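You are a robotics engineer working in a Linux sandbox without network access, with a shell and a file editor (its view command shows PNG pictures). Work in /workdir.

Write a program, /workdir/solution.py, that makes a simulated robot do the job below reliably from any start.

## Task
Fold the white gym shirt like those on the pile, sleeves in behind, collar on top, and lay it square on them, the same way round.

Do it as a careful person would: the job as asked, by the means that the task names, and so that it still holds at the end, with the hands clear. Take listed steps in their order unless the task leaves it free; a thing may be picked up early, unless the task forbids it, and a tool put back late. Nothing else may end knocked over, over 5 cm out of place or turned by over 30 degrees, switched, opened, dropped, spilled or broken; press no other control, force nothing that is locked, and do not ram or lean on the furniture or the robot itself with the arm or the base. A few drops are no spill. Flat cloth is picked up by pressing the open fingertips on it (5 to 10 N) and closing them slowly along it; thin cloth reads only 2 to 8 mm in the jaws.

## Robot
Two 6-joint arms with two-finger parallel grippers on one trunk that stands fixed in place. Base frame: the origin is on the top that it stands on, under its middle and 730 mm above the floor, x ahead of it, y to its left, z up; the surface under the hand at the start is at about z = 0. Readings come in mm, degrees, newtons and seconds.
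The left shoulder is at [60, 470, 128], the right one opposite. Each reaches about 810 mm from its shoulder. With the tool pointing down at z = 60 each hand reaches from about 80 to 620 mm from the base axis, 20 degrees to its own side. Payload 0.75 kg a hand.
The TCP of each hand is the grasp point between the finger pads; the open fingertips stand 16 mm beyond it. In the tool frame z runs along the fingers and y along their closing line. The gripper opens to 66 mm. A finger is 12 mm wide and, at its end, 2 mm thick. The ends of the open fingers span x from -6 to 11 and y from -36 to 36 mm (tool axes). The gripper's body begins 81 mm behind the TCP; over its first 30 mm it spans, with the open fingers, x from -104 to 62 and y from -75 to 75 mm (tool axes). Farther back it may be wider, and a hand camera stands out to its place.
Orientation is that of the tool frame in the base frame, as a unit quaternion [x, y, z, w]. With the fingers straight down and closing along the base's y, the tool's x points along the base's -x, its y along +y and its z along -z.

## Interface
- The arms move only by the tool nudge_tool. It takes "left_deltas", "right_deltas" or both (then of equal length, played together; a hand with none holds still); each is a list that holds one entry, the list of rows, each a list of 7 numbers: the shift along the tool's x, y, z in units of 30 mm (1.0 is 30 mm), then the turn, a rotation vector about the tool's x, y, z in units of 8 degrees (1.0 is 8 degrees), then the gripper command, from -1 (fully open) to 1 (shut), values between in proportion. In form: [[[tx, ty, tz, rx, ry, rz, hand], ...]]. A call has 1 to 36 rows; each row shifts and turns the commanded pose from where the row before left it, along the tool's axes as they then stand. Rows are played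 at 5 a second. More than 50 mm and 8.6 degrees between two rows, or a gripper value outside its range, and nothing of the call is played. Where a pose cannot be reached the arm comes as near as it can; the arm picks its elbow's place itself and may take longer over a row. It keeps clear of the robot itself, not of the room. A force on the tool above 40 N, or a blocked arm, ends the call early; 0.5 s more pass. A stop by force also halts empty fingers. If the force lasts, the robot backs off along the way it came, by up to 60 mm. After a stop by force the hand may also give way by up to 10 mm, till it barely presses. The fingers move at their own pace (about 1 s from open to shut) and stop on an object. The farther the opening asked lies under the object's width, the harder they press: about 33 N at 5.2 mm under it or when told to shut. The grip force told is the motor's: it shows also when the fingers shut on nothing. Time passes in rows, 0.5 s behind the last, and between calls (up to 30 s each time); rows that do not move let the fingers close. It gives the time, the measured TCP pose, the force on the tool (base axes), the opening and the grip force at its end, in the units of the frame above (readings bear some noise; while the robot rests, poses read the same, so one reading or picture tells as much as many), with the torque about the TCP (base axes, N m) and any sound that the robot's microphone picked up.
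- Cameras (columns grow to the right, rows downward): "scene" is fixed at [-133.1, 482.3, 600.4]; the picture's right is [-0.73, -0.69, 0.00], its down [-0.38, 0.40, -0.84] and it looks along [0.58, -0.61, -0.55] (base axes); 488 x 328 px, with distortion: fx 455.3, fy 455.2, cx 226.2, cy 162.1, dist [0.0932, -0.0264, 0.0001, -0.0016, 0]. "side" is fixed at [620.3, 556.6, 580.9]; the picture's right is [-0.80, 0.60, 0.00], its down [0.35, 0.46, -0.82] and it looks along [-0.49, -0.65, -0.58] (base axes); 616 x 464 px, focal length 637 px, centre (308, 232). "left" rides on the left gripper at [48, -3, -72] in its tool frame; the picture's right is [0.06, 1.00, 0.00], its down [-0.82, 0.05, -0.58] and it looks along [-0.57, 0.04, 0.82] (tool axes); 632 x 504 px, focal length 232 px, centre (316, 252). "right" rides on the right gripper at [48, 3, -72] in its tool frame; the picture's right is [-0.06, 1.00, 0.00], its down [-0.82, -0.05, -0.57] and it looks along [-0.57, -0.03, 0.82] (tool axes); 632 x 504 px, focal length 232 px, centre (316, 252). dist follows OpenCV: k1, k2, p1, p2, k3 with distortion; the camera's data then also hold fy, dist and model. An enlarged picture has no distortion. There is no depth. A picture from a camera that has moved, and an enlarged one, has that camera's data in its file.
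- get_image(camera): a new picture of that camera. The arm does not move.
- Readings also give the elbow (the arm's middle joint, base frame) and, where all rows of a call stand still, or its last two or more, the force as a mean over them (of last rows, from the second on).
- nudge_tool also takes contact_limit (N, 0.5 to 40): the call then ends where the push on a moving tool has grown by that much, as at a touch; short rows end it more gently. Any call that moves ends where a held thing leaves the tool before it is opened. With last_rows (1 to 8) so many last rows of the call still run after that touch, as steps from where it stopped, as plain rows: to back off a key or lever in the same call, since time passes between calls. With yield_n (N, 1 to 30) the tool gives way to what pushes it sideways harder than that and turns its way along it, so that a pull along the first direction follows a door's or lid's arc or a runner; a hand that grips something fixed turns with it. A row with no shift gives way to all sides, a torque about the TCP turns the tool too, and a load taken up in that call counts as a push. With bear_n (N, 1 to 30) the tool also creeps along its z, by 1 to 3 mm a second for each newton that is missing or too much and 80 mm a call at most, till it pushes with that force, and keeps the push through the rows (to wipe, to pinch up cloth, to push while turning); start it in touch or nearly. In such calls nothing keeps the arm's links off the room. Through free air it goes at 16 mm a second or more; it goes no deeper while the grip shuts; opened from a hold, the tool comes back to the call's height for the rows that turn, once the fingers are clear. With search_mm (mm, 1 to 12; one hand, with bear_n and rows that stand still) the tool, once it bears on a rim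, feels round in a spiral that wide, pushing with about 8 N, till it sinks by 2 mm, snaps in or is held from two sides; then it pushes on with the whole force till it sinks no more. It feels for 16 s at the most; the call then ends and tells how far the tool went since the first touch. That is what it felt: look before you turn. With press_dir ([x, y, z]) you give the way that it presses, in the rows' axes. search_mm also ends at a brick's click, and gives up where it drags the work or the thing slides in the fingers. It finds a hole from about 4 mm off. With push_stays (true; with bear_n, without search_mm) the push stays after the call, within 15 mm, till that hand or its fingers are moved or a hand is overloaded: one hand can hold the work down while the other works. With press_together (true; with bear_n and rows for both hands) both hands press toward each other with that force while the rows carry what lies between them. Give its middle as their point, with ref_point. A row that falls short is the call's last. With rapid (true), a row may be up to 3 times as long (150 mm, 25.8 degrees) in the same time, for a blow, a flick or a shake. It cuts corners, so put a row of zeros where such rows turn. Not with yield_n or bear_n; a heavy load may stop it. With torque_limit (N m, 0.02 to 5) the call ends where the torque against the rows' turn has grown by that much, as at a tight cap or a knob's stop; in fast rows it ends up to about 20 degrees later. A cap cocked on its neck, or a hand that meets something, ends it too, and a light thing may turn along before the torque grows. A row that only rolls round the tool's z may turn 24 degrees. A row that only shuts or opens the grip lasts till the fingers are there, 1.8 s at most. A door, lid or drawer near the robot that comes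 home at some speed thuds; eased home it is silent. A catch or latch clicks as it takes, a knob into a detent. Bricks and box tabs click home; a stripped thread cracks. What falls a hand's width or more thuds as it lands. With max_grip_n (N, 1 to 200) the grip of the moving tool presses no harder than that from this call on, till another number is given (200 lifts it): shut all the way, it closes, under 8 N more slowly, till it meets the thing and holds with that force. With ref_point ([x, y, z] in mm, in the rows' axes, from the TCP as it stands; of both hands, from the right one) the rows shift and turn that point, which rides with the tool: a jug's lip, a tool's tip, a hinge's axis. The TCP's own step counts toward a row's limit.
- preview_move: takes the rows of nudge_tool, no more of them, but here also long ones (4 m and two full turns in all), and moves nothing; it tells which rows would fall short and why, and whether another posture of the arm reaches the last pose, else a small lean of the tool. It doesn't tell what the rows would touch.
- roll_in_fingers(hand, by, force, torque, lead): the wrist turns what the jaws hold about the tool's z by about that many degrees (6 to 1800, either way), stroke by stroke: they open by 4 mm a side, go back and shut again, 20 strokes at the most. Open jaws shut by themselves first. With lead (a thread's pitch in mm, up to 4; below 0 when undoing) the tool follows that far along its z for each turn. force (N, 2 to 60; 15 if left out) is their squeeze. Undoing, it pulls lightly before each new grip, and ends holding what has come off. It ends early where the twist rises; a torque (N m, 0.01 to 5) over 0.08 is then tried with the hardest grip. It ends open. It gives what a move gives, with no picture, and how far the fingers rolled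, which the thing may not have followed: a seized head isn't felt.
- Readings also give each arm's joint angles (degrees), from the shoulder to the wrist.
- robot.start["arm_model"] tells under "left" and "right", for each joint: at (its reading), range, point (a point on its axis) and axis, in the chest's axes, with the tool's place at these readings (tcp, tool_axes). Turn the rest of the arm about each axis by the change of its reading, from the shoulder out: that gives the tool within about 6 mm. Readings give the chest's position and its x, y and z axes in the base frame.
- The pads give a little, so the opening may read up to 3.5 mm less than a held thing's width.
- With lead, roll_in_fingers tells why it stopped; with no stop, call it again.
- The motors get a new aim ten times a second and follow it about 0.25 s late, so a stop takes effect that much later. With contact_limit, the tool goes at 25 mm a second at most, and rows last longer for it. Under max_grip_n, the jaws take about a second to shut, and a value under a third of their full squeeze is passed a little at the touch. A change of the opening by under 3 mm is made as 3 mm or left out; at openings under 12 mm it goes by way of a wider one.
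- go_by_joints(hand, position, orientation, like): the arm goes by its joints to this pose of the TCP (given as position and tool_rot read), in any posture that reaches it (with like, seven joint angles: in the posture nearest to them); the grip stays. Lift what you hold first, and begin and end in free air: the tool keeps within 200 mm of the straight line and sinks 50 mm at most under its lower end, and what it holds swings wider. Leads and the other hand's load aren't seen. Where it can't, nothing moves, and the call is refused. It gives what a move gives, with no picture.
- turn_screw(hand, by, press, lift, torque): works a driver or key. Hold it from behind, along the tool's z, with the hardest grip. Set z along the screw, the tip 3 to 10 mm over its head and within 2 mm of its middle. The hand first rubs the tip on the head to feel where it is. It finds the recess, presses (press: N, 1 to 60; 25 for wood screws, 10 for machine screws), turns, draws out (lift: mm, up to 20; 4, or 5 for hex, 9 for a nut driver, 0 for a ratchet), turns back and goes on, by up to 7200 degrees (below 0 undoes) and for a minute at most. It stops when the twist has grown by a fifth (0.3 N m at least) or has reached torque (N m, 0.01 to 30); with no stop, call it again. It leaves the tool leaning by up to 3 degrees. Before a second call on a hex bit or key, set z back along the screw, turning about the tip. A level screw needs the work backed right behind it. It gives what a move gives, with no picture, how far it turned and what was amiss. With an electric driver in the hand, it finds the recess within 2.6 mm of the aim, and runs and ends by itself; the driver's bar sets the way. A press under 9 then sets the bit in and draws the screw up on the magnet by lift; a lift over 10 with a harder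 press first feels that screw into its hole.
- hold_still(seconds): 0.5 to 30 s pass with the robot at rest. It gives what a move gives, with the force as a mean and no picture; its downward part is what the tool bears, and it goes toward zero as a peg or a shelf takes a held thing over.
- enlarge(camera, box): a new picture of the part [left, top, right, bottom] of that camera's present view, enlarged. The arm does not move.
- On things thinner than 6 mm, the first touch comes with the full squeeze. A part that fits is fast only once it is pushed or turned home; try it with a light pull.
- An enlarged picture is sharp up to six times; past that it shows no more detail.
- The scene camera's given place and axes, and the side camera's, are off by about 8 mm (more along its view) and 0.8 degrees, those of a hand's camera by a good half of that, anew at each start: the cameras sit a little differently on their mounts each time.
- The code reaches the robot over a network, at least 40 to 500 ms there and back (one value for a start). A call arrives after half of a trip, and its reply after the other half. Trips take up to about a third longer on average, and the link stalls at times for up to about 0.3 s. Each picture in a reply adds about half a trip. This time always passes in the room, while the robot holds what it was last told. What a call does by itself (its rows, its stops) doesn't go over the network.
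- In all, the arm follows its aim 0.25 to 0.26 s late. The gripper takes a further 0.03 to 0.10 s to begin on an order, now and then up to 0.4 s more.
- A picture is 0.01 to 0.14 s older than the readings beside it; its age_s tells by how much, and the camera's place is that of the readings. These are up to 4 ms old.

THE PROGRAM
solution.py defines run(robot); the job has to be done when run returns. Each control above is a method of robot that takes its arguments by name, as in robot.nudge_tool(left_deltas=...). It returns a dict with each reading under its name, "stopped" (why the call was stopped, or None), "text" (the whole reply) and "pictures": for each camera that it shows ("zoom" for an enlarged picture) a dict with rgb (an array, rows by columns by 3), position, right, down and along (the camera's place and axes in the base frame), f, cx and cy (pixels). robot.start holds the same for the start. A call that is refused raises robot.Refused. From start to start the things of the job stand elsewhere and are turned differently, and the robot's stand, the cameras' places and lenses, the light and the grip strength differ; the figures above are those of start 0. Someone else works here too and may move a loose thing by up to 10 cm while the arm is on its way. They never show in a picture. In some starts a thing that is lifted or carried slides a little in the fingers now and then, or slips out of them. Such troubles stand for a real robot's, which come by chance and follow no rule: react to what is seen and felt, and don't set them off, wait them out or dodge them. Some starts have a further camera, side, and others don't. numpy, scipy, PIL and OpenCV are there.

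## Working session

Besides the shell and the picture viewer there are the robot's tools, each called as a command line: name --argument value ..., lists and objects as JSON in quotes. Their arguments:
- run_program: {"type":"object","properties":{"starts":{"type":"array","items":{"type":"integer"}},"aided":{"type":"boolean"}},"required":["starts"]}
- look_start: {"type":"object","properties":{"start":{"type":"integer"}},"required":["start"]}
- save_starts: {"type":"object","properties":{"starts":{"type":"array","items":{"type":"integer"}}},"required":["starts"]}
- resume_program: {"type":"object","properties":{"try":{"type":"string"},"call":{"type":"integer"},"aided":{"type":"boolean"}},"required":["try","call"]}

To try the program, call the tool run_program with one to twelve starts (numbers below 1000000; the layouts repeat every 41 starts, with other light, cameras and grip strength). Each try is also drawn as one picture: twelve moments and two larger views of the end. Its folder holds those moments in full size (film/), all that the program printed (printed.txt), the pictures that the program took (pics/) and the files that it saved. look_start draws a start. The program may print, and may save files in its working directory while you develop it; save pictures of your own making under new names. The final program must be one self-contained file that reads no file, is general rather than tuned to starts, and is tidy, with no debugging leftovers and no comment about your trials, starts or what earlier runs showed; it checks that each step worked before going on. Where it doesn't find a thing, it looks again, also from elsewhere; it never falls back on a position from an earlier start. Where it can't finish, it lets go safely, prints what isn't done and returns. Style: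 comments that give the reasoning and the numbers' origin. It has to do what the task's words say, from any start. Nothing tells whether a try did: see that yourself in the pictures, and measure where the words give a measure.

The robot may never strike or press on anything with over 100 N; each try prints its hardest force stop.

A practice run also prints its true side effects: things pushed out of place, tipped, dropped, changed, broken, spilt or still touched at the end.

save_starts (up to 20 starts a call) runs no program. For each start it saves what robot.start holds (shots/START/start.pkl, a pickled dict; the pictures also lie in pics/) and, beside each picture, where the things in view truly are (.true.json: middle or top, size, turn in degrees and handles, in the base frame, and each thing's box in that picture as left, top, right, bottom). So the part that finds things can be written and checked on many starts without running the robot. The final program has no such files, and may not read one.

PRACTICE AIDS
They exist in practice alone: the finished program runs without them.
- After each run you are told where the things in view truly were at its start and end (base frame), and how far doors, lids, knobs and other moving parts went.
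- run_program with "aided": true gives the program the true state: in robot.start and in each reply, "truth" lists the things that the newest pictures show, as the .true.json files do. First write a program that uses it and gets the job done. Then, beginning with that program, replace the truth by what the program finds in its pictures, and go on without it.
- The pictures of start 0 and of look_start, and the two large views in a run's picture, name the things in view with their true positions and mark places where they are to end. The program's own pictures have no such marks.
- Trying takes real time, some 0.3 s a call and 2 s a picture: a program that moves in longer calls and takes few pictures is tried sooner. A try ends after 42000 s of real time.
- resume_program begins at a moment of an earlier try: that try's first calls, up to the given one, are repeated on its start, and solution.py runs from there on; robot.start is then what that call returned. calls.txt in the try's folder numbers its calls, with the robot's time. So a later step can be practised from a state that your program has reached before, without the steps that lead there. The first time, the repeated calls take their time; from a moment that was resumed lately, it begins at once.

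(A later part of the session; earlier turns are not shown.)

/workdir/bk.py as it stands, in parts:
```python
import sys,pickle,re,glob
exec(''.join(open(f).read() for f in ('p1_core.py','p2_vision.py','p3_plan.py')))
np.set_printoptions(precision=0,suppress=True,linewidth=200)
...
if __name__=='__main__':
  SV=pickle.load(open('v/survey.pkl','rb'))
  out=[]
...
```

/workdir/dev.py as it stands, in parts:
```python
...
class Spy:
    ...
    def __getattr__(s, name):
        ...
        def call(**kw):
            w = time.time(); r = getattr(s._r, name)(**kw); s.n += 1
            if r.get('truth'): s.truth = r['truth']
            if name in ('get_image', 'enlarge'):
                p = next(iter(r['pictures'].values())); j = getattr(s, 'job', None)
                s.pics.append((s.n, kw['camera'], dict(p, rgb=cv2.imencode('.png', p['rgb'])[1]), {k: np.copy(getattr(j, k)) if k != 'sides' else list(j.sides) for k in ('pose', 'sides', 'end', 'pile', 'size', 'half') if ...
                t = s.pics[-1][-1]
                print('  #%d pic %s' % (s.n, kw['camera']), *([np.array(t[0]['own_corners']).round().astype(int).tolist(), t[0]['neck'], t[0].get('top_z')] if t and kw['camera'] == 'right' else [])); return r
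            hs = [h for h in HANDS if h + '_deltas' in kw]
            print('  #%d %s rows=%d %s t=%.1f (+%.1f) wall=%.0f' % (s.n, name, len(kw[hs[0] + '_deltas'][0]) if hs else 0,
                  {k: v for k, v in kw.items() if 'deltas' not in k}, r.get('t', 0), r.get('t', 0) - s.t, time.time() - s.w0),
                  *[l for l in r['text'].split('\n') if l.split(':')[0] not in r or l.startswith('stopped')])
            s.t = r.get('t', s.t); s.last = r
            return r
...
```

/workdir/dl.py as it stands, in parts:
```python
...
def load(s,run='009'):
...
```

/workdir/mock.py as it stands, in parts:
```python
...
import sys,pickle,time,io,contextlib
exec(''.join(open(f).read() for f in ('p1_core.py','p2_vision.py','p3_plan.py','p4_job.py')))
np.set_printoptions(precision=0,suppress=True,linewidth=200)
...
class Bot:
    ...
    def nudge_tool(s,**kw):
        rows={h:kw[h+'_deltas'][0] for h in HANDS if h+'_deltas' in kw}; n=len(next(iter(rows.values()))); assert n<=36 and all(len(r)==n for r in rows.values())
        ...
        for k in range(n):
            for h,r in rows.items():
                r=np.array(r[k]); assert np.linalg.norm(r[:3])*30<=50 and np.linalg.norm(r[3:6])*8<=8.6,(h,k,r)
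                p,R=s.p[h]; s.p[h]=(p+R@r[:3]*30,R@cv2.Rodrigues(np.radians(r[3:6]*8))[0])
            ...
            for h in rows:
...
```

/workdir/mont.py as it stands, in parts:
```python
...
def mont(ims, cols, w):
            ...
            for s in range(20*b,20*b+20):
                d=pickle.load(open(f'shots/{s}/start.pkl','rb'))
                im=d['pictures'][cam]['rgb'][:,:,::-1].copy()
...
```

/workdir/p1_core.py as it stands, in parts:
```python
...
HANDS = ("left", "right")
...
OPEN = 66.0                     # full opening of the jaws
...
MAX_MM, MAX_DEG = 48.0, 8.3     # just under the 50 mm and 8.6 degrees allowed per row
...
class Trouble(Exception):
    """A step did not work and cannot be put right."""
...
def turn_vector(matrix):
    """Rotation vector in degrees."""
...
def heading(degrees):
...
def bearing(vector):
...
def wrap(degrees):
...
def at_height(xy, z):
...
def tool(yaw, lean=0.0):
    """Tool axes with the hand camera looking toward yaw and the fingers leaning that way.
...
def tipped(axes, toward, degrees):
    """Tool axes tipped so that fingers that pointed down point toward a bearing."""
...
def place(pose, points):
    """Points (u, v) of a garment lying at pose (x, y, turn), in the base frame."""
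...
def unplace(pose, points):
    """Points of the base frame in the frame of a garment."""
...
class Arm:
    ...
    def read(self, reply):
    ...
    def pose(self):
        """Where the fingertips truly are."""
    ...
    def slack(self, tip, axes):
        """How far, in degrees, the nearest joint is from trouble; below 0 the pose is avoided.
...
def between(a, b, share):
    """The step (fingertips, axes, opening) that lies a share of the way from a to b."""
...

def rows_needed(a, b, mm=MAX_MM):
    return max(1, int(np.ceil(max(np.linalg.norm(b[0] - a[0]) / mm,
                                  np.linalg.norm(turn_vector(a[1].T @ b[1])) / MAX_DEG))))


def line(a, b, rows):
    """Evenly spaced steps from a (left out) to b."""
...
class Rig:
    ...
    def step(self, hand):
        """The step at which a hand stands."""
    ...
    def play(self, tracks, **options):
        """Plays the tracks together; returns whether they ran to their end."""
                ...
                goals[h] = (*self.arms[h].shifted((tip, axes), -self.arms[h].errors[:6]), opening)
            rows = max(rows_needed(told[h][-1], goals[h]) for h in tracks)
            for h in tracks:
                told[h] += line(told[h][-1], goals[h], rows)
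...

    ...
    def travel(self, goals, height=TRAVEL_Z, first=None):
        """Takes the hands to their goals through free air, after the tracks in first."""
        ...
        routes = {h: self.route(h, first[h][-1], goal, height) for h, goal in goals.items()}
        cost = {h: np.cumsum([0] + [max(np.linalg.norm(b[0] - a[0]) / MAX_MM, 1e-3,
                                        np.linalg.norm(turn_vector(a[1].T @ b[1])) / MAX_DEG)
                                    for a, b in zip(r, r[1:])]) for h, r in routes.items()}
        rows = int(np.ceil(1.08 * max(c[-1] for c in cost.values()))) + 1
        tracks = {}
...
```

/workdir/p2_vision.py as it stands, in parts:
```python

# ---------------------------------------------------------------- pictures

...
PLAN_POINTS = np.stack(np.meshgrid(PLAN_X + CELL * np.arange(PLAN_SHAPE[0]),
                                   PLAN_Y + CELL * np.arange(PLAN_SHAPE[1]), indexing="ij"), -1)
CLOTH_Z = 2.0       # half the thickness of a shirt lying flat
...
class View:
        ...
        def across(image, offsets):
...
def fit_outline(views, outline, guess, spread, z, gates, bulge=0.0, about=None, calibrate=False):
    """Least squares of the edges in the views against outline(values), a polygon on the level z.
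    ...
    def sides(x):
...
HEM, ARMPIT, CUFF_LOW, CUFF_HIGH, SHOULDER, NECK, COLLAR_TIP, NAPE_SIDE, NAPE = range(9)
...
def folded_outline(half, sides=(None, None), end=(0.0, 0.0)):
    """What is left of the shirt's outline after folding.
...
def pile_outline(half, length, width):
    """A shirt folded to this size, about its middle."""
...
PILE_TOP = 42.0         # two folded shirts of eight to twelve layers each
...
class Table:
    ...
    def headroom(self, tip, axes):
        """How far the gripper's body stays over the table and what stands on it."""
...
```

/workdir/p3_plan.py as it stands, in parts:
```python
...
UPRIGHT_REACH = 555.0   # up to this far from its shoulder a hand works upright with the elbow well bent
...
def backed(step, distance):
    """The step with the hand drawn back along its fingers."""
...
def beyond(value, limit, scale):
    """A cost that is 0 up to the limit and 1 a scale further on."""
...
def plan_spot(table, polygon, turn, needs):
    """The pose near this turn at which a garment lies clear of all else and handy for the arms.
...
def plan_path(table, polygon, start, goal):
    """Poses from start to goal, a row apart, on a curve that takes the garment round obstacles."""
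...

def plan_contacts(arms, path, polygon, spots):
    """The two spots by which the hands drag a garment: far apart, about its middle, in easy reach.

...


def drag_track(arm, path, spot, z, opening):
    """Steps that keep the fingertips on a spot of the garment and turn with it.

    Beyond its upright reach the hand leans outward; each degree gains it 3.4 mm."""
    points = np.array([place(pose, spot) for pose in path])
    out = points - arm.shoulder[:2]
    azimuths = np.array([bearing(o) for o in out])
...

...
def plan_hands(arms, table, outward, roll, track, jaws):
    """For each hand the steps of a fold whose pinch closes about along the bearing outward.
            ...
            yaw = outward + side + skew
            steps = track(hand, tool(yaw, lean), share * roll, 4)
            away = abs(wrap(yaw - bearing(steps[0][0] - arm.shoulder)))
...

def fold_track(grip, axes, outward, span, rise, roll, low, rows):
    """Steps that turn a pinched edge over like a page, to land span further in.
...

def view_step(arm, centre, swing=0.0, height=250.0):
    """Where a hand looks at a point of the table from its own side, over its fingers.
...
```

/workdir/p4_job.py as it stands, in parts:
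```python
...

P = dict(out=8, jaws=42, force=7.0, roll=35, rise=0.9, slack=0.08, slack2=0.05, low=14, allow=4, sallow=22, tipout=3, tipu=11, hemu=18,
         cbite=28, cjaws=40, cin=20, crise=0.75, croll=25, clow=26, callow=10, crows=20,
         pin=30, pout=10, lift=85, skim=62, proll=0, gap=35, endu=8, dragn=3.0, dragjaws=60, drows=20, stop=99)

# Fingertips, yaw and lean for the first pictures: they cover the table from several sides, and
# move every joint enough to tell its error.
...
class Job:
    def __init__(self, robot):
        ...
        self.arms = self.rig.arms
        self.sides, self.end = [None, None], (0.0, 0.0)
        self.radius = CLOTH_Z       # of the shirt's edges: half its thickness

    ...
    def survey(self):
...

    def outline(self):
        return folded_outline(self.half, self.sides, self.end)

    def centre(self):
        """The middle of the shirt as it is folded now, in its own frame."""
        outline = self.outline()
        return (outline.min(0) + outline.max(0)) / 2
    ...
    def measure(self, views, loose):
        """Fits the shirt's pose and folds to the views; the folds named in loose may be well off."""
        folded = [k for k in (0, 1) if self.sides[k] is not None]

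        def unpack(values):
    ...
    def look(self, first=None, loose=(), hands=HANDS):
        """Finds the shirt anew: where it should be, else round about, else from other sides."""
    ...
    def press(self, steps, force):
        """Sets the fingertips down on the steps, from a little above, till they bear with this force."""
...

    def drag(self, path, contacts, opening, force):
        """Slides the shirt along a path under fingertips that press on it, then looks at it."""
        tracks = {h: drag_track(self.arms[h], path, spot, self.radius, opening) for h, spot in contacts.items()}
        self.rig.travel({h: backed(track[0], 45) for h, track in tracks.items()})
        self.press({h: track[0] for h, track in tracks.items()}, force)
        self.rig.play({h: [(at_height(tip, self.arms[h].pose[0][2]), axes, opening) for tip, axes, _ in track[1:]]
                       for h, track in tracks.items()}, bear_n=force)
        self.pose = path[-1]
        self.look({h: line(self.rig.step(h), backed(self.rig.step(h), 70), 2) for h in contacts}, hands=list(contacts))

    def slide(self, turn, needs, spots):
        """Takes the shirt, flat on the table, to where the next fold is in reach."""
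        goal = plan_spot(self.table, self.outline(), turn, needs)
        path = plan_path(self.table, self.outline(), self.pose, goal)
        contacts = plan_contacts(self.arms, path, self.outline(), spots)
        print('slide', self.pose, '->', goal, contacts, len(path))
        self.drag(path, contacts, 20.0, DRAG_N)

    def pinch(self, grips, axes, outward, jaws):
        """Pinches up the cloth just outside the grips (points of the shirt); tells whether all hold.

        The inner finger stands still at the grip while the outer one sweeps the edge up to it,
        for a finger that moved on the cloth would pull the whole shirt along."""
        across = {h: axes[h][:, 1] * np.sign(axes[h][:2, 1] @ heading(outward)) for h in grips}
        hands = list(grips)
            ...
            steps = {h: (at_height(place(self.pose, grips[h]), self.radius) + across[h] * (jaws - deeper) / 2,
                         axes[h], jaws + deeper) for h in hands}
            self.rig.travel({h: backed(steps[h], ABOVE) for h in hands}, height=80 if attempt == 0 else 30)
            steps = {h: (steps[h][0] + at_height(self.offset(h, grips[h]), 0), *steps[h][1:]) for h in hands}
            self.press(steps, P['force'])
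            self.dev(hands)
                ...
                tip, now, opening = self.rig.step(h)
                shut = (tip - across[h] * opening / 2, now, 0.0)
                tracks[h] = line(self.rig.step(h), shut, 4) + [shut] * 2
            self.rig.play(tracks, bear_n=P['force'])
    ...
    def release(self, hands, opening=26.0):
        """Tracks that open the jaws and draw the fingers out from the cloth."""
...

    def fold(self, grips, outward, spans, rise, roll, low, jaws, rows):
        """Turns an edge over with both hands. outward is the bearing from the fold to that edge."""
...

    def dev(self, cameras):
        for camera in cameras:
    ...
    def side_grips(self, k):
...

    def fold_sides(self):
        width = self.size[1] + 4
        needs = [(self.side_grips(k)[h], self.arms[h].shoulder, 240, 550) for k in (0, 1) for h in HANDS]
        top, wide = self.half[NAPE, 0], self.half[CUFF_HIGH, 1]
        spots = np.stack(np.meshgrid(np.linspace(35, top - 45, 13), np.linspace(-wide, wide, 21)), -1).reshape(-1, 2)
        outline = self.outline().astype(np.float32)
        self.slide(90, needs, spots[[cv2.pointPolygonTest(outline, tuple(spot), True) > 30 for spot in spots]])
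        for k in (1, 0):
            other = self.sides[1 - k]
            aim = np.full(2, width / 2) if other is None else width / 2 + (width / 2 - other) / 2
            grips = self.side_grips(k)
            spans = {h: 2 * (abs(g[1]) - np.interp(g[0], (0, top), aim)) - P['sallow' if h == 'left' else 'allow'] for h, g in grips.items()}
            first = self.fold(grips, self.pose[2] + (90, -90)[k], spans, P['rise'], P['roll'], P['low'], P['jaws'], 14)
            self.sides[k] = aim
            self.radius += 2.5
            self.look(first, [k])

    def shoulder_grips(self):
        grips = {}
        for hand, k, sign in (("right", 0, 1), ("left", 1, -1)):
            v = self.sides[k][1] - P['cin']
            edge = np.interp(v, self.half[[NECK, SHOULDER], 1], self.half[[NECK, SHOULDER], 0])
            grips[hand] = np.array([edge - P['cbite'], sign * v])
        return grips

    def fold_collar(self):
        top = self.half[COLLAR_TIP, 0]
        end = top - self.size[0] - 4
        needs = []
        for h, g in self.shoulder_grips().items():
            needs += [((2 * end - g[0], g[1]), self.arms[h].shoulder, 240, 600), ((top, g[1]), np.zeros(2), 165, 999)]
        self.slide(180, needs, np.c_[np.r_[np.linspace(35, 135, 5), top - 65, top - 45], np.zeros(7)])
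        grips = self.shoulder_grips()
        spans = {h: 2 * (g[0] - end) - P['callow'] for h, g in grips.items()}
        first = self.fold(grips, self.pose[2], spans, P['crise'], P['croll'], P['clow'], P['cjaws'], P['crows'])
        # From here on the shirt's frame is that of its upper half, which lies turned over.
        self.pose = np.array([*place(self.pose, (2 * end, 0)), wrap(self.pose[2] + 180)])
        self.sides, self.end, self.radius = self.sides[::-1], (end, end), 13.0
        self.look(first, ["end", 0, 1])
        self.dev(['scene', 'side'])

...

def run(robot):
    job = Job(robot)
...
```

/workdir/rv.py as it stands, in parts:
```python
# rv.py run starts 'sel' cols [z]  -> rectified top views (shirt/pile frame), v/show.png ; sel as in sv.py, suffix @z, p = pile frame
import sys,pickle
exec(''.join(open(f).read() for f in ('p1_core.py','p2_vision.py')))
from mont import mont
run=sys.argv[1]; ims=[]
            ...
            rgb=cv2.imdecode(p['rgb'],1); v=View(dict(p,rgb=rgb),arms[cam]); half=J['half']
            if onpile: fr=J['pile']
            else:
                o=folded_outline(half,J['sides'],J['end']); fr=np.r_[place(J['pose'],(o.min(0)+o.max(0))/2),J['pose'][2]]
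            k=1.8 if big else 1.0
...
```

```bash
cd /workdir; python3 - <<'E'
s=open('p1_core.py').read()
s=s.replace('''def rows_needed(a, b, mm=MAX_MM):
    return max(1, int(np.ceil(max(np.linalg.norm(b[0] - a[0]) / mm,
                                  np.linalg.norm(turn_vector(a[1].T @ b[1])) / MAX_DEG))))
''','''def effort(a, b):
    """How many of the longest plain rows lie between two steps."""
    return max(np.linalg.norm(b[0] - a[0]) / MAX_MM, np.linalg.norm(turn_vector(a[1].T @ b[1])) / MAX_DEG, 1e-3)
''')
s=s.replace('''            rows = max(rows_needed(told[h][-1], goals[h]) for h in tracks)
''','''            rows = int(np.ceil(max(effort(told[h][-1], goals[h]) for h in tracks) / (3 if "rapid" in options else 1)))
''')
s=s.replace('''        cost = {h: np.cumsum([0] + [max(np.linalg.norm(b[0] - a[0]) / MAX_MM, 1e-3,
                                        np.linalg.norm(turn_vector(a[1].T @ b[1])) / MAX_DEG)
                                    for a, b in zip(r, r[1:])]) for h, r in routes.items()}
''','''        cost = {h: np.cumsum([0, *map(effort, r, r[1:])]) for h, r in routes.items()}
''')
open('p1_core.py','w').write(s)

s=open('p3_plan.py').read()
a=s.index('def plan_contacts'); b=s.index('def drag_track')
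s=s[:a]+'''def plan_contact(arm, path, best, spots):
    """The spot, as near as may be to the best one, by which a hand can drag a garment along a path."""
    ways = np.array([place(pose, spots) for pose in path])
    distance = np.linalg.norm(ways - arm.shoulder[:2], axis=2)
    post = np.linalg.norm(np.linspace(arm.shoulder[:2], ways, 15), axis=3).min((0, 1))
    return spots[np.argmin(beyond(distance.max(0), UPRIGHT_REACH, 60) + beyond(-distance.min(0), -240, 20)
                           + beyond(-post, -150, 5) + (((spots - best) / (30, 80)) ** 2).sum(1))]


'''+s[b:]
s=s.replace('''def drag_track(arm, path, spot, z, opening):''','''def drag_track(arm, path, spot, creep, z, opening):''')
s=s.replace('''    points = np.array([place(pose, spot) for pose in path])
    out = points''','''    points = np.array([place(pose, spot + creep * share) for pose, share in zip(path, np.linspace(0, 1, len(path)))])
    out = points''')
a=s.index('def fold_track'); b=s.index('def view_step')
s=s[:a]+'''def fold_track(grip, landing, axes, outward, rise, roll, shares, apart=(0.0, 0.0)):
    """Steps that turn a pinched edge over like a page, from grip to landing.

    The arc is a half circle scaled by rise, slackened on the way up, where a taut flap would
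    drag the rest along. The fingers roll to point back at the fold, so the pinched bit lies flat."""
    steps = []
    for share in shares:
        angle = np.pi * share
        radius = 1 - P['slack'] * max(np.sin(2 * angle), 0) - P['slack2'] * max(-np.sin(2 * angle), 0)
        tip = grip + (landing - grip) * (1 - radius * np.cos(angle)) / 2 + at_height(apart, 0) * min(3 * share, 1)
        tip[2] += rise * np.linalg.norm(landing - grip) / 2 * radius * np.sin(angle)
        steps.append((tip, tipped(axes, outward, roll * share), 0.0))
    return steps


'''+s[b:]
s=s.replace("steps = track(hand, tool(yaw, lean), share * roll, 4)","steps = track(hand, tool(yaw, lean), share * roll, np.linspace(0, 1, 5))")
open('p3_plan.py','w').write(s)

s=open('p4_job.py').read()
a=s.index('P = dict('); b=s.index('# Fingertips, yaw and lean for')
s=s[:a]+'''P = dict(out=8, jaws=42, force=7.0, roll=35, rise=0.9, slack=0.08, slack2=0.05, low=14, allow=0, sallow=20, tipout=3, tipu=11, hemu=18,
         sliden=5.0, stretch=14, flip=False, back=34, hbite=32, hjaws=44, fbite=44, fjaws=56,
         cbite=28, cjaws=40, cin=16, crise=0.9, croll=0, clow=24, cpull=26, fpull=5, fast=6, spread=12, iron=0,
         way=180, pin=20, pout=12, tilt=0, lift=100, skim=60, proll=0, gap=35, endu=8, dragn=3.0, dragjaws=40, drows=12, stroke=0, strokez=18, stop=99)

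'''+s[b:]
a=s.index('    def outline(self)'); b=s.index('    def centre(self)')
s=s[:a]+'''    def outline(self):
        if self.package is not None:
            return pile_outline(self.half, *self.package)
        return folded_outline(self.half, self.sides, self.end)

'''+s[b:]
s=s.replace("        self.sides, self.end = [None, None], (0.0, 0.0)\n","        self.sides, self.end, self.package = [None, None], (0.0, 0.0), None\n")
s=s.replace('''        folded = [k for k in (0, 1) if self.sides[k] is not None]
''','''        if self.package is not None:
            values, borne = fit_outline(views, lambda p: place(p, pile_outline(self.half, *p[3:])), np.r_[self.pose, self.package],
                                        np.r_[30.0, 30, 10, [20 if loose else 3] * 2], self.radius, (25, 16, 10, 8, 7), self.radius)
            print('measure', self.pose, self.package, '->', values, 'borne %.2f' % borne)
            if borne > 0.5:
                self.pose, self.package = values[:3], values[3:]
            return borne > 0.5
        folded = [k for k in (0, 1) if self.sides[k] is not None]
''')
a=s.index('    def drag(self'); b=s.index('    def pinch(self')
s=s[:a]+'''    def drag(self, path, contacts, opening, force):
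        """Slides the shirt along a path under fingertips that press on it, then looks at it."""
        middle = np.mean(list(contacts.values()), axis=0)
        tracks = {h: drag_track(self.arms[h], path, spot, P['stretch'] / 2 * (spot - middle) / (np.linalg.norm(spot - middle) + 1e-6),
                                self.radius, opening) for h, spot in contacts.items()}
        self.rig.travel({h: backed(track[0], 45) for h, track in tracks.items()})
        self.press({h: track[0] for h, track in tracks.items()}, force)
        self.rig.play({h: [(at_height(tip, self.arms[h].pose[0][2]), axes, opening) for tip, axes, _ in track[1:]]
                       for h, track in tracks.items()}, bear_n=force)
        self.pose = path[-1]
        self.look({h: line(self.rig.step(h), backed(self.rig.step(h), 70), 2) for h in contacts}, hands=list(contacts))

    def slide(self, turn, needs, best):
        """Takes the shirt, flat on the table, to where the next fold is in reach."""
        outline = self.outline()
        goal = plan_spot(self.table, outline, turn, needs)
        path = plan_path(self.table, outline, self.pose, goal)
        spots = np.stack(np.meshgrid(np.arange(35, 450, 10.0), np.arange(-200, 201, 10.0)), -1).reshape(-1, 2)
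        spots = spots[[cv2.pointPolygonTest(outline.astype(np.float32), tuple(spot), True) > 28 for spot in spots]]
        contacts = {h: plan_contact(self.arms[h], path, best[h], spots) for h in HANDS}
        print('slide', self.pose, '->', goal, contacts, len(path))
        self.drag(path, contacts, 20.0, P['sliden'])

'''+s[b:]
s=s.replace('''                shut = (tip - across[h] * opening / 2, now, 0.0)
''','''                shut = (tip - across[h] * opening / 2 * ((1, 1, -1) if tilted else 1), now, 0.0)
''').replace("def pinch(self, grips, axes, outward, jaws):","def pinch(self, grips, axes, outward, jaws, tilted=False):")
s=s.replace('''                         axes[h], jaws + deeper) for h in hands}
''','''                         axes[h], jaws + deeper) for h in hands}
            for h in hands:
                steps[h][0][2] = max(steps[h][0][2], abs(across[h][2]) * jaws / 2)
''')
a=s.index('    def fold(self'); b=s.index('    def dev(self')
s=s[:a]+'''    def fold(self, grips, landings, way, rise, roll, low, jaws, shares, spread=0.0, **options):
        """Turns an edge over with both hands. way is the bearing, on the shirt, from the fold to that edge."""
        outward = self.pose[2] + way
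        apart = place((0, 0, self.pose[2]), grips["left"] - grips["right"])
        apart *= spread / 2 / np.linalg.norm(apart)

        def track(hand, axes, roll, shares):
            return fold_track(at_height(place(self.pose, grips[hand]), CLOTH_Z), at_height(place(self.pose, landings[hand]), low),
                              axes, outward, rise, roll, shares, apart if hand == "left" else -apart)

        ways = plan_hands(self.arms, self.table, outward, roll, track, jaws)
        tracks = {h: track(h, *ways[h], shares) for h in HANDS}
        axes = {h: ways[h][0] for h in HANDS}
        for h, t in tracks.items():
            print('fold', h, t[0][0], t[-1][0], 'yaw %.0f lean %.0f roll %.0f' % (wrap(bearing(-axes[h][:2, 0]) - outward), np.degrees(np.arccos(-axes[h][2, 2])), ways[h][1]),
                  'slack %.0f head %.0f' % (min(self.arms[h].slack(*s[:2]) for s in t), min(self.table.headroom(*s[:2]) for s in t)),
                  'gap %.0f' % min(map(hand_gap, *tracks.values())))
        if not self.pinch(grips, axes, outward, jaws):
            raise Trouble("the cloth cannot be pinched")
        self.rig.play({h: steps[1:-2] for h, steps in tracks.items()}, **options)
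        if all(s is not None for s in self.sides):
            self.dev(['scene', 'side'])
        self.rig.play({h: steps[-2:] for h, steps in tracks.items()})
        return self.release(HANDS)

'''+s[b:]
a=s.index('    def fold_sides(self'); b=s.index('def run(robot)')
s=s[:a]+'''    def fold_sides(self):
        width = self.size[1] + 4
        needs = [(self.side_grips(k)[h], self.arms[h].shoulder, 240, 550) for k in (0, 1) for h in HANDS]
        top = self.half[NAPE, 0]
        self.slide(90, needs, {"left": (top - 60, 135), "right": (35, -10)})
        for k in (1, 0):
            sign, other = (1, -1)[k], self.sides[1 - k]
            aim = np.full(2, width / 2) if other is None else width / 2 + (width / 2 - other) / 2
            grips = self.side_grips(k)
            landings = {h: (g[0], sign * (2 * np.interp(g[0], (0, top), aim) + P['sallow' if h == 'left' else 'allow']) - g[1]) for h, g in grips.items()}
            first = self.fold(grips, landings, sign * 90, P['rise'], P['roll'], P['low'], P['jaws'], np.linspace(0, 1, 13))
            self.sides[k] = aim
            self.radius += 2.5
            self.look(first, [k])

    def shoulder_grips(self, bite):
        grips = {}
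        for hand, k, sign in (("right", 0, 1), ("left", 1, -1)):
            v = self.sides[k][1] - P['cin']
            edge = np.interp(v, self.half[[NECK, SHOULDER], 1], self.half[[NECK, SHOULDER], 0])
            grips[hand] = np.array([edge - bite, sign * v])
        return grips

    def fold_collar(self):
        top = self.half[COLLAR_TIP, 0]
        needs = []
        for h, g in self.shoulder_grips(P['cbite']).items():
            needs += [((20, g[1]), self.arms[h].shoulder, 240, 610), ((top, g[1]), np.zeros(2), 160, 999)]
        self.slide(180, needs, {"left": (top - 45, 0), "right": (45, 0)})
        hem = np.mean(self.end)
        if P['flip']:
            grips = {"right": np.array([self.end[0] + P['hbite'], self.sides[0][0] - 20]),
                     "left": np.array([self.end[1] + P['hbite'], 20 - self.sides[1][0]])}
            landings = {h: (top - P['back'] - P['hbite'] + 8, g[1]) for h, g in grips.items()}
            first = self.fold(grips, landings, 180, 0.75, 25, 24, P['hjaws'], np.linspace(0, 1, 15))
            self.end, self.radius = [(top - P['back'] + hem) / 2 + 8] * 2, 11.0
            self.look(first, ["end"])
            grips, jaws = self.shoulder_grips(P['fbite']), P['fjaws']
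            end = np.mean(self.end)
            landings = {h: (2 * end - g[0] - P['fpull'], g[1]) for h, g in grips.items()}
        else:
            grips, jaws = self.shoulder_grips(P['cbite']), P['cjaws']
            landings = {h: (hem + top - g[0] - P['cpull'], g[1]) for h, g in grips.items()}
        shares = np.r_[np.linspace(0, 0.45, 7), np.linspace(0.45, 0.88, P['fast'] + 1)[1:], 0.94, 1]
        first = self.fold(grips, landings, 0, P['crise'], P['croll'], P['clow'], jaws, shares, P['spread'], **({'rapid': True} if P['fast'] < 6 else {}))
        tip = landings["left"][0] - (top - grips["left"][0])
        self.pose = np.array([*place(self.pose, (tip + self.size[0] / 2, (grips["left"][1] + grips["right"][1]) / 2)), wrap(self.pose[2] + 180)])
        self.package, self.radius = self.size + (5, 10), 12.0
        self.look(first, True)
        self.dev(['scene', 'side'])
        for u in (45, -35)[:P['iron']]:
            tracks = {h: [(at_height(place(self.pose, (u, sign * v)), self.radius), tool(self.pose[2] - sign * 90, 32), 45.0) for v in (52, 60, 68, 76, 84)]
                      for h, sign in (("left", 1), ("right", -1))}
            self.rig.travel({h: backed(t[0], 45) for h, t in tracks.items()}, height=50)
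            self.press({h: t[0] for h, t in tracks.items()}, 3.0)
            self.rig.play({h: [(s[0] + self.arms[h].pose[0] - t[0][0], *s[1:]) for s in t[1:]] for h, t in tracks.items()}, bear_n=3.0)
            self.rig.play({h: line(self.rig.step(h), backed(self.rig.step(h), 70), 2) for h in HANDS})
        if P['iron']:
            self.look(None, True)

    def lay(self):
        arm = self.arms["right"]
        way = heading(P['way'])
        reach, own = abs(way) @ self.size / 2, abs(way) @ self.package / 2
        goal = np.array([*place(self.pile, -way * (reach + P['gap'] + own)), self.pile[2]])
        path = plan_path(self.table, self.outline(), self.pose, goal)
        print('slide', self.pose, '->', goal, len(path))
        self.rig.travel({"left": (np.array([300., 330, 220]), tool(-80, 30), OPEN)})
        self.drag(path, {"right": np.zeros(2)}, P['dragjaws'], P['dragn'])
        grip = way * (abs(way) @ self.package / 2 - P['pin'])
        skew = 90 if P['way'] == 180 else 0

        def held(turn, tilt):
            return tipped(tool(turn + skew), turn + P['way'] + 180, tilt)

        if not self.pinch({"right": grip}, {"right": held(self.pose[2], P['tilt'])}, self.pose[2] + P['way'], P['pin'] + P['pout'], True):
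            raise Trouble("the cloth cannot be pinched")
        self.dev(['right'])
        s0 = unplace(self.pile, arm.pose[0][:2]) @ way

        def over(s, z, tilt):
            return at_height(place(self.pile, way * s), z), held(self.pile[2], tilt), 0.0

        a, b = over(s0 + 15, P['lift'], P['tilt']), over(45 - reach, P['lift'], P['tilt'])
        m = over(0, P['skim'] + 6, (P['tilt'] + P['proll']) / 2)
        c = over((reach if P['way'] == 180 else own) - P['endu'], P['skim'], P['proll'])
        spy = (np.array([*(self.pile[:2] + (0, 440)), 170]), tool(-90, 50), OPEN)
        self.rig.play({"right": line(self.rig.step("right"), a, 4) + line(a, b, 4), "left": line(self.rig.step("left"), spy, 8)})
        self.dev(['scene', 'left'])
        self.rig.play({"right": line(self.rig.step("right"), m, P['drows'] // 3) + line(m, between(m, c, 0.8), P['drows'] // 3)})
        self.rig.play({"right": line(self.rig.step("right"), c, 2)})
        self.dev(['scene'])
        above = (at_height(self.pile[:2] - 60 * heading(self.pile[2] + 60), 230), tool(self.pile[2] + 60), OPEN)
        self.rig.travel({"right": above}, first=self.release(["right"], 30.0), height=150)
        self.dev(['scene', 'left', 'right'])
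        if P['stroke']:
            z = PILE_TOP + P['strokez']
            strokes = ([((u, 0), (u, v), 90) for u in (-45, 50) for v in (80, -80)] if P['stroke'] == 1 else
                       [((-85, v), (85, v), 0) for v in (-32, 32)])
            track = []
            for p, q, yaw in strokes:
                a, b = ((at_height(place(self.pile, x), z), tool(self.pile[2] + yaw), 50.0) for x in (p, q))
                track += [backed(a, 45)] + line(backed(a, 45), a, 2) + line(a, b, 4 if P['stroke'] == 1 else 7) + [backed(b, 45)]
            self.rig.travel({"right": track[0]})
            self.rig.play({"right": track[1:]})
            self.rig.travel({"right": above}, height=150)
            self.dev(['scene', 'left', 'right'])


'''+s[b:]
open('p4_job.py','w').write(s)
s=open('dev.py').read()
s=s.replace("('pose', 'sides', 'end', 'pile', 'size', 'half') if hasattr(j, k)}","('pose', 'sides', 'end', 'pile', 'size', 'half', 'package') if getattr(j, k, None) is not None}")
open('dev.py','w').write(s)
s=open('rv.py').read()
s=s.replace("            if onpile: fr=J['pile']\n","            if onpile: fr=J['pile']\n            elif 'package' in J: fr=J['pose']\n")
open('rv.py','w').write(s)
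s=open('mock.py').read()
s=s.replace("<=50 and np.linalg.norm(r[3:6])*8<=8.6","<=50*(1+2*('rapid' in kw)) and np.linalg.norm(r[3:6])*8<=8.6*(1+2*('rapid' in kw))")
open('mock.py','w').write(s)
E
cat > variants.py <<'E'
S=dict(way=-90,pin=32,lift=110,endu=10)
VAR={0:dict(fast=3,pin=18), 2:dict(fast=2,pin=24,tilt=20,proll=30,sliden=7.), 15:dict(fast=3,crise=.65,pin=24,tilt=30,proll=30,stroke=2),
 24:dict(S,fast=6,spread=22,tilt=15,proll=15,iron=2), 29:dict(S,fast=3,crise=1.0,spread=22,tilt=25,proll=25,stroke=1), 30:dict(S,fast=2,crise=.75,pin=26,tilt=20,proll=20,iron=1,stretch=28),
 4:dict(flip=True,pin=18,stroke=1), 14:dict(flip=True,crise=1.0,spread=20,pin=20,tilt=20,proll=20,sliden=7.,stretch=28), 33:dict(flip=True,crise=.7,pin=14,pout=14,fbite=52,fjaws=62,iron=2),
 1:dict(S,flip=True,tilt=20,proll=20,fbite=36,fjaws=48,back=24), 9:dict(S,flip=True,tilt=0,pin=36,fast=3,stroke=2), 6:dict(S,flip=True,tilt=30,proll=40,croll=25,fpull=20,lift=95)}
E
python3 mock.py 0,2,15,24,29,30,4,14,33,1,9,6 2>&1 | grep -vE "PINCH|lean (0|10) roll 35" | cut -c1-170
```

```text
== 0
   room [ 80.  68.  60.  60.  64.  61.  40.  36.  48.  74.  93. 106.]
slide [135. 120.   1.] -> [ 340. -112.   90.] {'left': array([375., 130.]), 'right': array([ 35., -30.])} 23
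   room [128. 116. 100.  92.  84.  88. 102.  95.  78.  73.  72.  86.]
slide [ 340. -112.   90.] -> [580.   0. 180.] {'left': array([405.,   0.]), 'right': array([55., 60.])} 23
fold left [173.  76.   2.] [562.  82.  24.] yaw 105 lean 20 roll 0 slack 9 head 72 gap 9
fold right [173. -76.   2.] [562. -82.  24.] yaw -105 lean 20 roll 0 slack 9 head 72 gap 9
   !! call rows 6 slack 12 12 gap 207 handgap -2 head 72 post 182 t=87
   room [132. 112.  92.  72.  51.  43.  34.  36.  36.  36.  36.  36.]
slide [496.   0.   0.] -> [ 582. -354.   -3.] 23
cpu 3.7 sim 127
== 2
   room [96. 93. 72. 48. 36. 28. 39. 44. 63. 72. 72.]
slide [145. 110.   2.] -> [ 340. -112.   90.] {'left': array([375., 130.]), 'right': array([ 35., -30.])} 22
   room [ 68.  52.  37.  50.  76.  97. 113.  95.  78.  73.  72.  84.]
slide [ 340. -112.   90.] -> [580.   0. 180.] {'left': array([405.,   0.]), 'right': array([55., 60.])} 23
fold left [173.  76.   2.] [562.  82.  24.] yaw 105 lean 20 roll 0 slack 9 head 72 gap 9
fold right [173. -76.   2.] [562. -82.  24.] yaw -105 lean 20 roll 0 slack 9 head 30 gap 9
   !! call rows 6 slack 12 12 gap 207 handgap -2 head 30 post 182 t=87
   room [119.  91.  70.  45.  40.  36.  36.  32.]
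slide [496.   0.   0.] -> [ 476. -278.   -2.] 16
cpu 3.6 sim 125
== 15
   !! call rows 10 slack 22 -4 gap 302 handgap 144 head 999 post 320 t=3
   room [20. 40. 44. 44. 44. 52. 51. 31. 22. 24. 41. 56. 64.]
slide [ 89. 174.  -7.] -> [ 340. -112.   90.] {'left': array([375., 130.]), 'right': array([ 85., -90.])} 25
   room [64. 63. 54. 38. 28. 43. 65. 83. 82. 76. 72. 84.]
slide [ 340. -112.   90.] -> [580.   0. 180.] {'left': array([405.,   0.]), 'right': array([55., 60.])} 23
fold left [173.  76.   2.] [562.  82.  24.] yaw 105 lean 20 roll 0 slack 10 head 72 gap 9
fold right [173. -76.   2.] [562. -82.  24.] yaw -105 lean 20 roll 0 slack 10 head 72 gap 9
   !! call rows 6 slack 12 12 gap 207 handgap -2 head 72 post 182 t=88
   room [80. 48. 40. 27. 37. 42. 37. 33.]
slide [496.   0.   0.] -> [ 579. -218.   16.] 15
   !! call rows 6 slack 99 5 gap 670 handgap 504 head -2 post 433 t=118
cpu 3.7 sim 138
== 24
   room [36. 56. 72. 72. 68. 68. 60. 43. 25. 36. 54. 74. 81.]
slide [123. 162. -13.] -> [ 340. -112.   90.] {'left': array([375., 130.]), 'right': array([ 65., -50.])} 26
   room [84. 69. 52. 37. 37. 44. 56. 69. 78. 69. 72. 86.]
slide [ 340. -112.   90.] -> [580.   0. 180.] {'left': array([405.,   0.]), 'right': array([55., 60.])} 23
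fold left [173.  75.   2.] [562.  86.  24.] yaw 105 lean 20 roll 0 slack 11 head 72 gap 8
fold right [173. -75.   2.] [562. -86.  24.] yaw -105 lean 20 roll 0 slack 11 head 72 gap 8
   !! call rows 6 slack 12 12 gap 206 handgap -3 head 72 post 182 t=88
   room [105.  74.  47.]
slide [494.   0.   0.] -> [477. -95. -12.] 6
cpu 3.5 sim 144
== 29
   room [ 38.  60.  74.  80.  80.  69.  52.  39.  40.  58.  79.  97. 104.]
slide [109. 115.  -8.] -> [ 340. -112.   90.] {'left': array([375., 130.]), 'right': array([ 65., -20.])} 25
   room [128. 130. 133. 139. 117. 109. 111.  93.  78.  69.  72.  84.]
slide [ 340. -112.   90.] -> [580.   0. 180.] {'left': array([405.,   0.]), 'right': array([55., 60.])} 23
fold left [171.  76.   2.] [562.  87.  24.] yaw 105 lean 20 roll 0 slack 11 head 72 gap 10
fold right [171. -76.   2.] [562. -87.  24.] yaw -105 lean 20 roll 0 slack 11 head 72 gap 10
   !! call rows 6 slack 12 12 gap 207 handgap -1 head 72 post 181 t=88
   room [180. 151. 123.  97.  77.  59.  47.  37.]
slide [495.   0.   0.] -> [ 296. -204.   28.] 16
   !! call rows 6 slack 99 36 gap 711 handgap 552 head 7 post 453 t=116
   !! call rows 2 slack 99 42 gap 630 handgap 488 head -363 post 543 t=122
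   !! call rows 15 slack 99 26 gap 584 handgap 401 head -451 post 479 t=126
cpu 3.4 sim 138
== 30
   room [44. 32. 24. 24. 28. 36. 38. 40. 57. 72. 72. 80.]
slide [ 96. 100.   2.] -> [ 340. -112.   90.] {'left': array([375., 130.]), 'right': array([ 65., -50.])} 23
   room [ 80.  84.  92. 108. 124. 140. 122.  95.  78.  73.  72.  86.]
slide [ 340. -112.   90.] -> [580.   0. 180.] {'left': array([405.,   0.]), 'right': array([55., 60.])} 23
fold left [173.  76.   2.] [562.  82.  24.] yaw 105 lean 20 roll 0 slack 10 head 72 gap 9
fold right [173. -76.   2.] [562. -82.  24.] yaw -105 lean 20 roll 0 slack 10 head 72 gap 9
   !! call rows 6 slack 12 12 gap 207 handgap -2 head 72 post 182 t=87
   room [132. 140. 152. 147. 115.  80.  47.]
slide [496.  -0.   0.] -> [ 419. -238.  -22.] 14
   !! call rows 8 slack 99 25 gap 519 handgap 374 head -473 post 473 t=132
   !! call rows 2 slack 99 25 gap 626 handgap 485 head -475 post 474 t=133
   !! call rows 15 slack 99 26 gap 564 handgap 385 head -475 post 450 t=137
cpu 3.4 sim 137
== 4
   room [ 92. 104.  82.  72.  57.  45.  38.  36.  40.  59.  75.  84.  68.]
slide [195. 140.  -8.] -> [ 340. -112.   90.] {'left': array([365., 140.]), 'right': array([ 35., -50.])} 25
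   room [76. 61. 49. 44. 42. 62. 86. 95. 78. 73. 72. 86.]
slide [ 340. -112.   90.] -> [580.   0. 180.] {'left': array([405.,   0.]), 'right': array([55., 60.])} 23
fold left [548.  72.   2.] [187.  72.  24.] yaw -75 lean 28 roll 25 slack 12 head 43 gap 36
fold right [548. -72.   2.] [187. -72.  24.] yaw 75 lean 28 roll 25 slack 12 head 43 gap 36
fold left [189.  76.   2.] [543.  82.  24.] yaw 90 lean 20 roll 0 slack 11 head 72 gap 23
fold right [189. -76.   2.] [543. -82.  24.] yaw -90 lean 20 roll 0 slack 10 head 30 gap 23
   room [111.  82.  56.  34.  29.  20.  28.  29.  32.  32.]
slide [492.   0.   0.] -> [ 532. -321.   -8.] 20
cpu 4.3 sim 155
== 14
   room [40. 60. 56. 36. 20. 20. 25. 31. 29. 20. 36. 40. 20.]
slide [115. 135.  -8.] -> [ 340. -104.   90.] {'left': array([375., 130.]), 'right': array([ 65., -40.])} 25
fold right [473. -86.   2.] [392. -86.  14.] yaw 90 lean 10 roll 18 slack 23 head 33 gap 141
   room [ 20.  14.  32.  64.  98. 121. 133. 131. 118.  94.  64.  32.]
slide [ 340. -104.   90.] -> [580.   0. 180.] {'left': array([405.,   0.]), 'right': array([55., 60.])} 23
fold left [548.  73.   2.] [185.  73.  24.] yaw -75 lean 28 roll 25 slack 12 head 43 gap 38
fold right [548. -73.   2.] [185. -73.  24.] yaw 75 lean 28 roll 25 slack 12 head 35 gap 38
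fold left [188.  77.   2.] [543.  87.  24.] yaw 90 lean 20 roll 0 slack 12 head 72 gap 24
fold right [188. -77.   2.] [543. -87.  24.] yaw -90 lean 20 roll 0 slack 12 head 30 gap 24
   room [79. 64. 60. 39.]
slide [493.   0.   0.] -> [ 481. -139.   23.] 8
cpu 4.3 sim 141
== 33
   room [12. 29. 52. 61. 66. 68. 59. 43. 23. 24. 41. 64. 76. 84.]
slide [110. 168. -16.] -> [ 340. -112.   90.] {'left': array([375., 130.]), 'right': array([ 75., -30.])} 27
   room [84. 71. 52. 36. 40. 65. 86. 95. 78. 73. 72. 86.]
slide [ 340. -112.   90.] -> [580.   0. 180.] {'left': array([405.,   0.]), 'right': array([55., 60.])} 23
fold left [548.  72.   2.] [187.  72.  24.] yaw -75 lean 28 roll 25 slack 12 head 43 gap 36
fold right [548. -72.   2.] [187. -72.  24.] yaw 75 lean 28 roll 25 slack 12 head 43 gap 36
fold left [197.  76.   2.] [535.  82.  24.] yaw 90 lean 20 roll 0 slack 15 head 72 gap 23
fold right [197. -76.   2.] [535. -82.  24.] yaw -90 lean 20 roll 0 slack 15 head 72 gap 23
   room [103.  68.  48.  28.  28.  32.  33.  36.]
slide [492.   0.   0.] -> [ 543. -257.    9.] 15
cpu 4.4 sim 162
== 1
   room [112.  99.  84.  78.  57.  52.  56.  71.  89.  88.  88.]
slide [189.  -0.  10.] -> [ 340. -112.   90.] {'left': array([375., 130.]), 'right': array([ 35., -10.])} 21
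   room [ 88.  92. 100. 116. 132. 129. 122.  95.  78.  69.  72.  86.]
slide [ 340. -112.   90.] -> [580.   0. 180.] {'left': array([405.,   0.]), 'right': array([55., 60.])} 23
fold left [548.  71.   2.] [177.  71.  24.] yaw -75 lean 28 roll 25 slack 13 head 43 gap 35
fold right [548. -71.   2.] [177. -71.  24.] yaw 75 lean 28 roll 25 slack 13 head 43 gap 35
fold left [182.  75.   2.] [541.  81.  24.] yaw 90 lean 20 roll 0 slack 11 head 72 gap 22
fold right [182. -75.   2.] [541. -81.  24.] yaw -90 lean 20 roll 0 slack 11 head 72 gap 22
   room [156. 168. 138. 112.  86.  63.  41.]
slide [483.   0.   0.] -> [ 346. -192.   15.] 14
cpu 4.2 sim 140
== 9
   !! call rows 10 slack 22 -2 gap 375 handgap 211 head 999 post 274 t=3
   room [ 62.  79. 104. 113.  86.  61.  48.  40.  40.  48.  56.  70.  84.]
slide [172. 170. -11.] -> [ 340. -112.   90.] {'left': array([375., 140.]), 'right': array([ 35., -60.])} 26
   room [80. 60. 48. 40. 36. 40. 47. 56. 78. 73. 72. 86.]
slide [ 340. -112.   90.] -> [580.   0. 180.] {'left': array([405.,   0.]), 'right': array([55., 60.])} 23
fold left [548.  72.   2.] [187.  72.  24.] yaw -75 lean 28 roll 25 slack 12 head 43 gap 36
fold right [548. -72.   2.] [187. -72.  24.] yaw 75 lean 28 roll 25 slack 12 head 43 gap 36
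fold left [189.  76.   2.] [543.  82.  24.] yaw 90 lean 20 roll 0 slack 10 head 72 gap 23
fold right [189. -76.   2.] [543. -82.  24.] yaw -90 lean 20 roll 0 slack 10 head 72 gap 23
   room [106.  84.  57.  32.]
slide [492.   0.   0.] -> [393. -74.  -6.] 7
cpu 4.3 sim 152
== 6
   room [44. 59. 75. 84. 64. 52. 52. 52. 34. 28. 40. 64. 76. 76.]
slide [156. 142. -22.] -> [ 340. -112.   90.] {'left': array([365., 150.]), 'right': array([ 35., -40.])} 28
   room [ 80.  84.  92. 108. 124. 136. 122.  95.  78.  73.  72.  86.]
slide [ 340. -112.   90.] -> [580.   0. 180.] {'left': array([405.,   0.]), 'right': array([55., 60.])} 23
fold left [548.  72.   2.] [187.  72.  24.] yaw -75 lean 28 roll 25 slack 12 head 43 gap 36
fold right [548. -72.   2.] [187. -72.  24.] yaw 75 lean 28 roll 25 slack 12 head 43 gap 36
fold left [189.  76.   2.] [558.  82.  24.] yaw 105 lean 20 roll 0 slack 12 head 72 gap 9
fold right [189. -76.   2.] [558. -82.  24.] yaw -105 lean 20 roll 0 slack 12 head 72 gap 9
   !! call rows 6 slack 12 12 gap 201 handgap -8 head 72 post 190 t=104
   room [120. 144. 148. 120.  96.  75.  53.  32.]
slide [508.   0.   0.] -> [ 342. -196.   14.] 15
   !! call rows 6 slack 99 33 gap 721 handgap 570 head -4 post 465 t=133
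   !! call rows 8 slack 99 40 gap 538 handgap 402 head -511 post 498 t=138
   !! call rows 2 slack 99 38 gap 661 handgap 531 head -514 post 567 t=139
   !! call rows 16 slack 99 22 gap 582 handgap 394 head -514 post 476 t=143
cpu 4.4 sim 143
```

```bash
cd /workdir; python3 - <<'E'
import pickle,cv2,numpy as np
from mont import mont
ims=[]
for s in (1,3,6,13,20,25,27,29,30,22,5,26):
    d=pickle.load(open(f'shots/{s}/start.pkl','rb'))
    im=d['pictures']['scene']['rgb'][:,:,::-1].copy(); cv2.putText(im,str(s),(5,30),0,1,(0,0,255),2); ims.append(im)
cv2.imwrite('v/show.png',mont(ims,4,400))
SV=pickle.load(open('v/survey.pkl','rb'))
exec(''.join(open(f).read() for f in ('p1_core.py','p2_vision.py')))
for s,v in SV.items():
    top=v[5]; print(s,PLAN_POINTS[top][:,0].max(),PLAN_POINTS[100][top[100]][:,1].min(),end=' | ')
E
```

```text
34 800.0 -600.0 | 32 760.0 -600.0 | 17 756.0 -600.0 | 10 808.0 -592.0 | 12 756.0 -592.0 | 14 800.0 -616.0 | 36 804.0 -616.0 | 24 808.0 -616.0 | 26 792.0 -620.0 | 1 752.0 -648.0 | 3 752.0 -652.0 | 29 800.0 -616.0 | 
```

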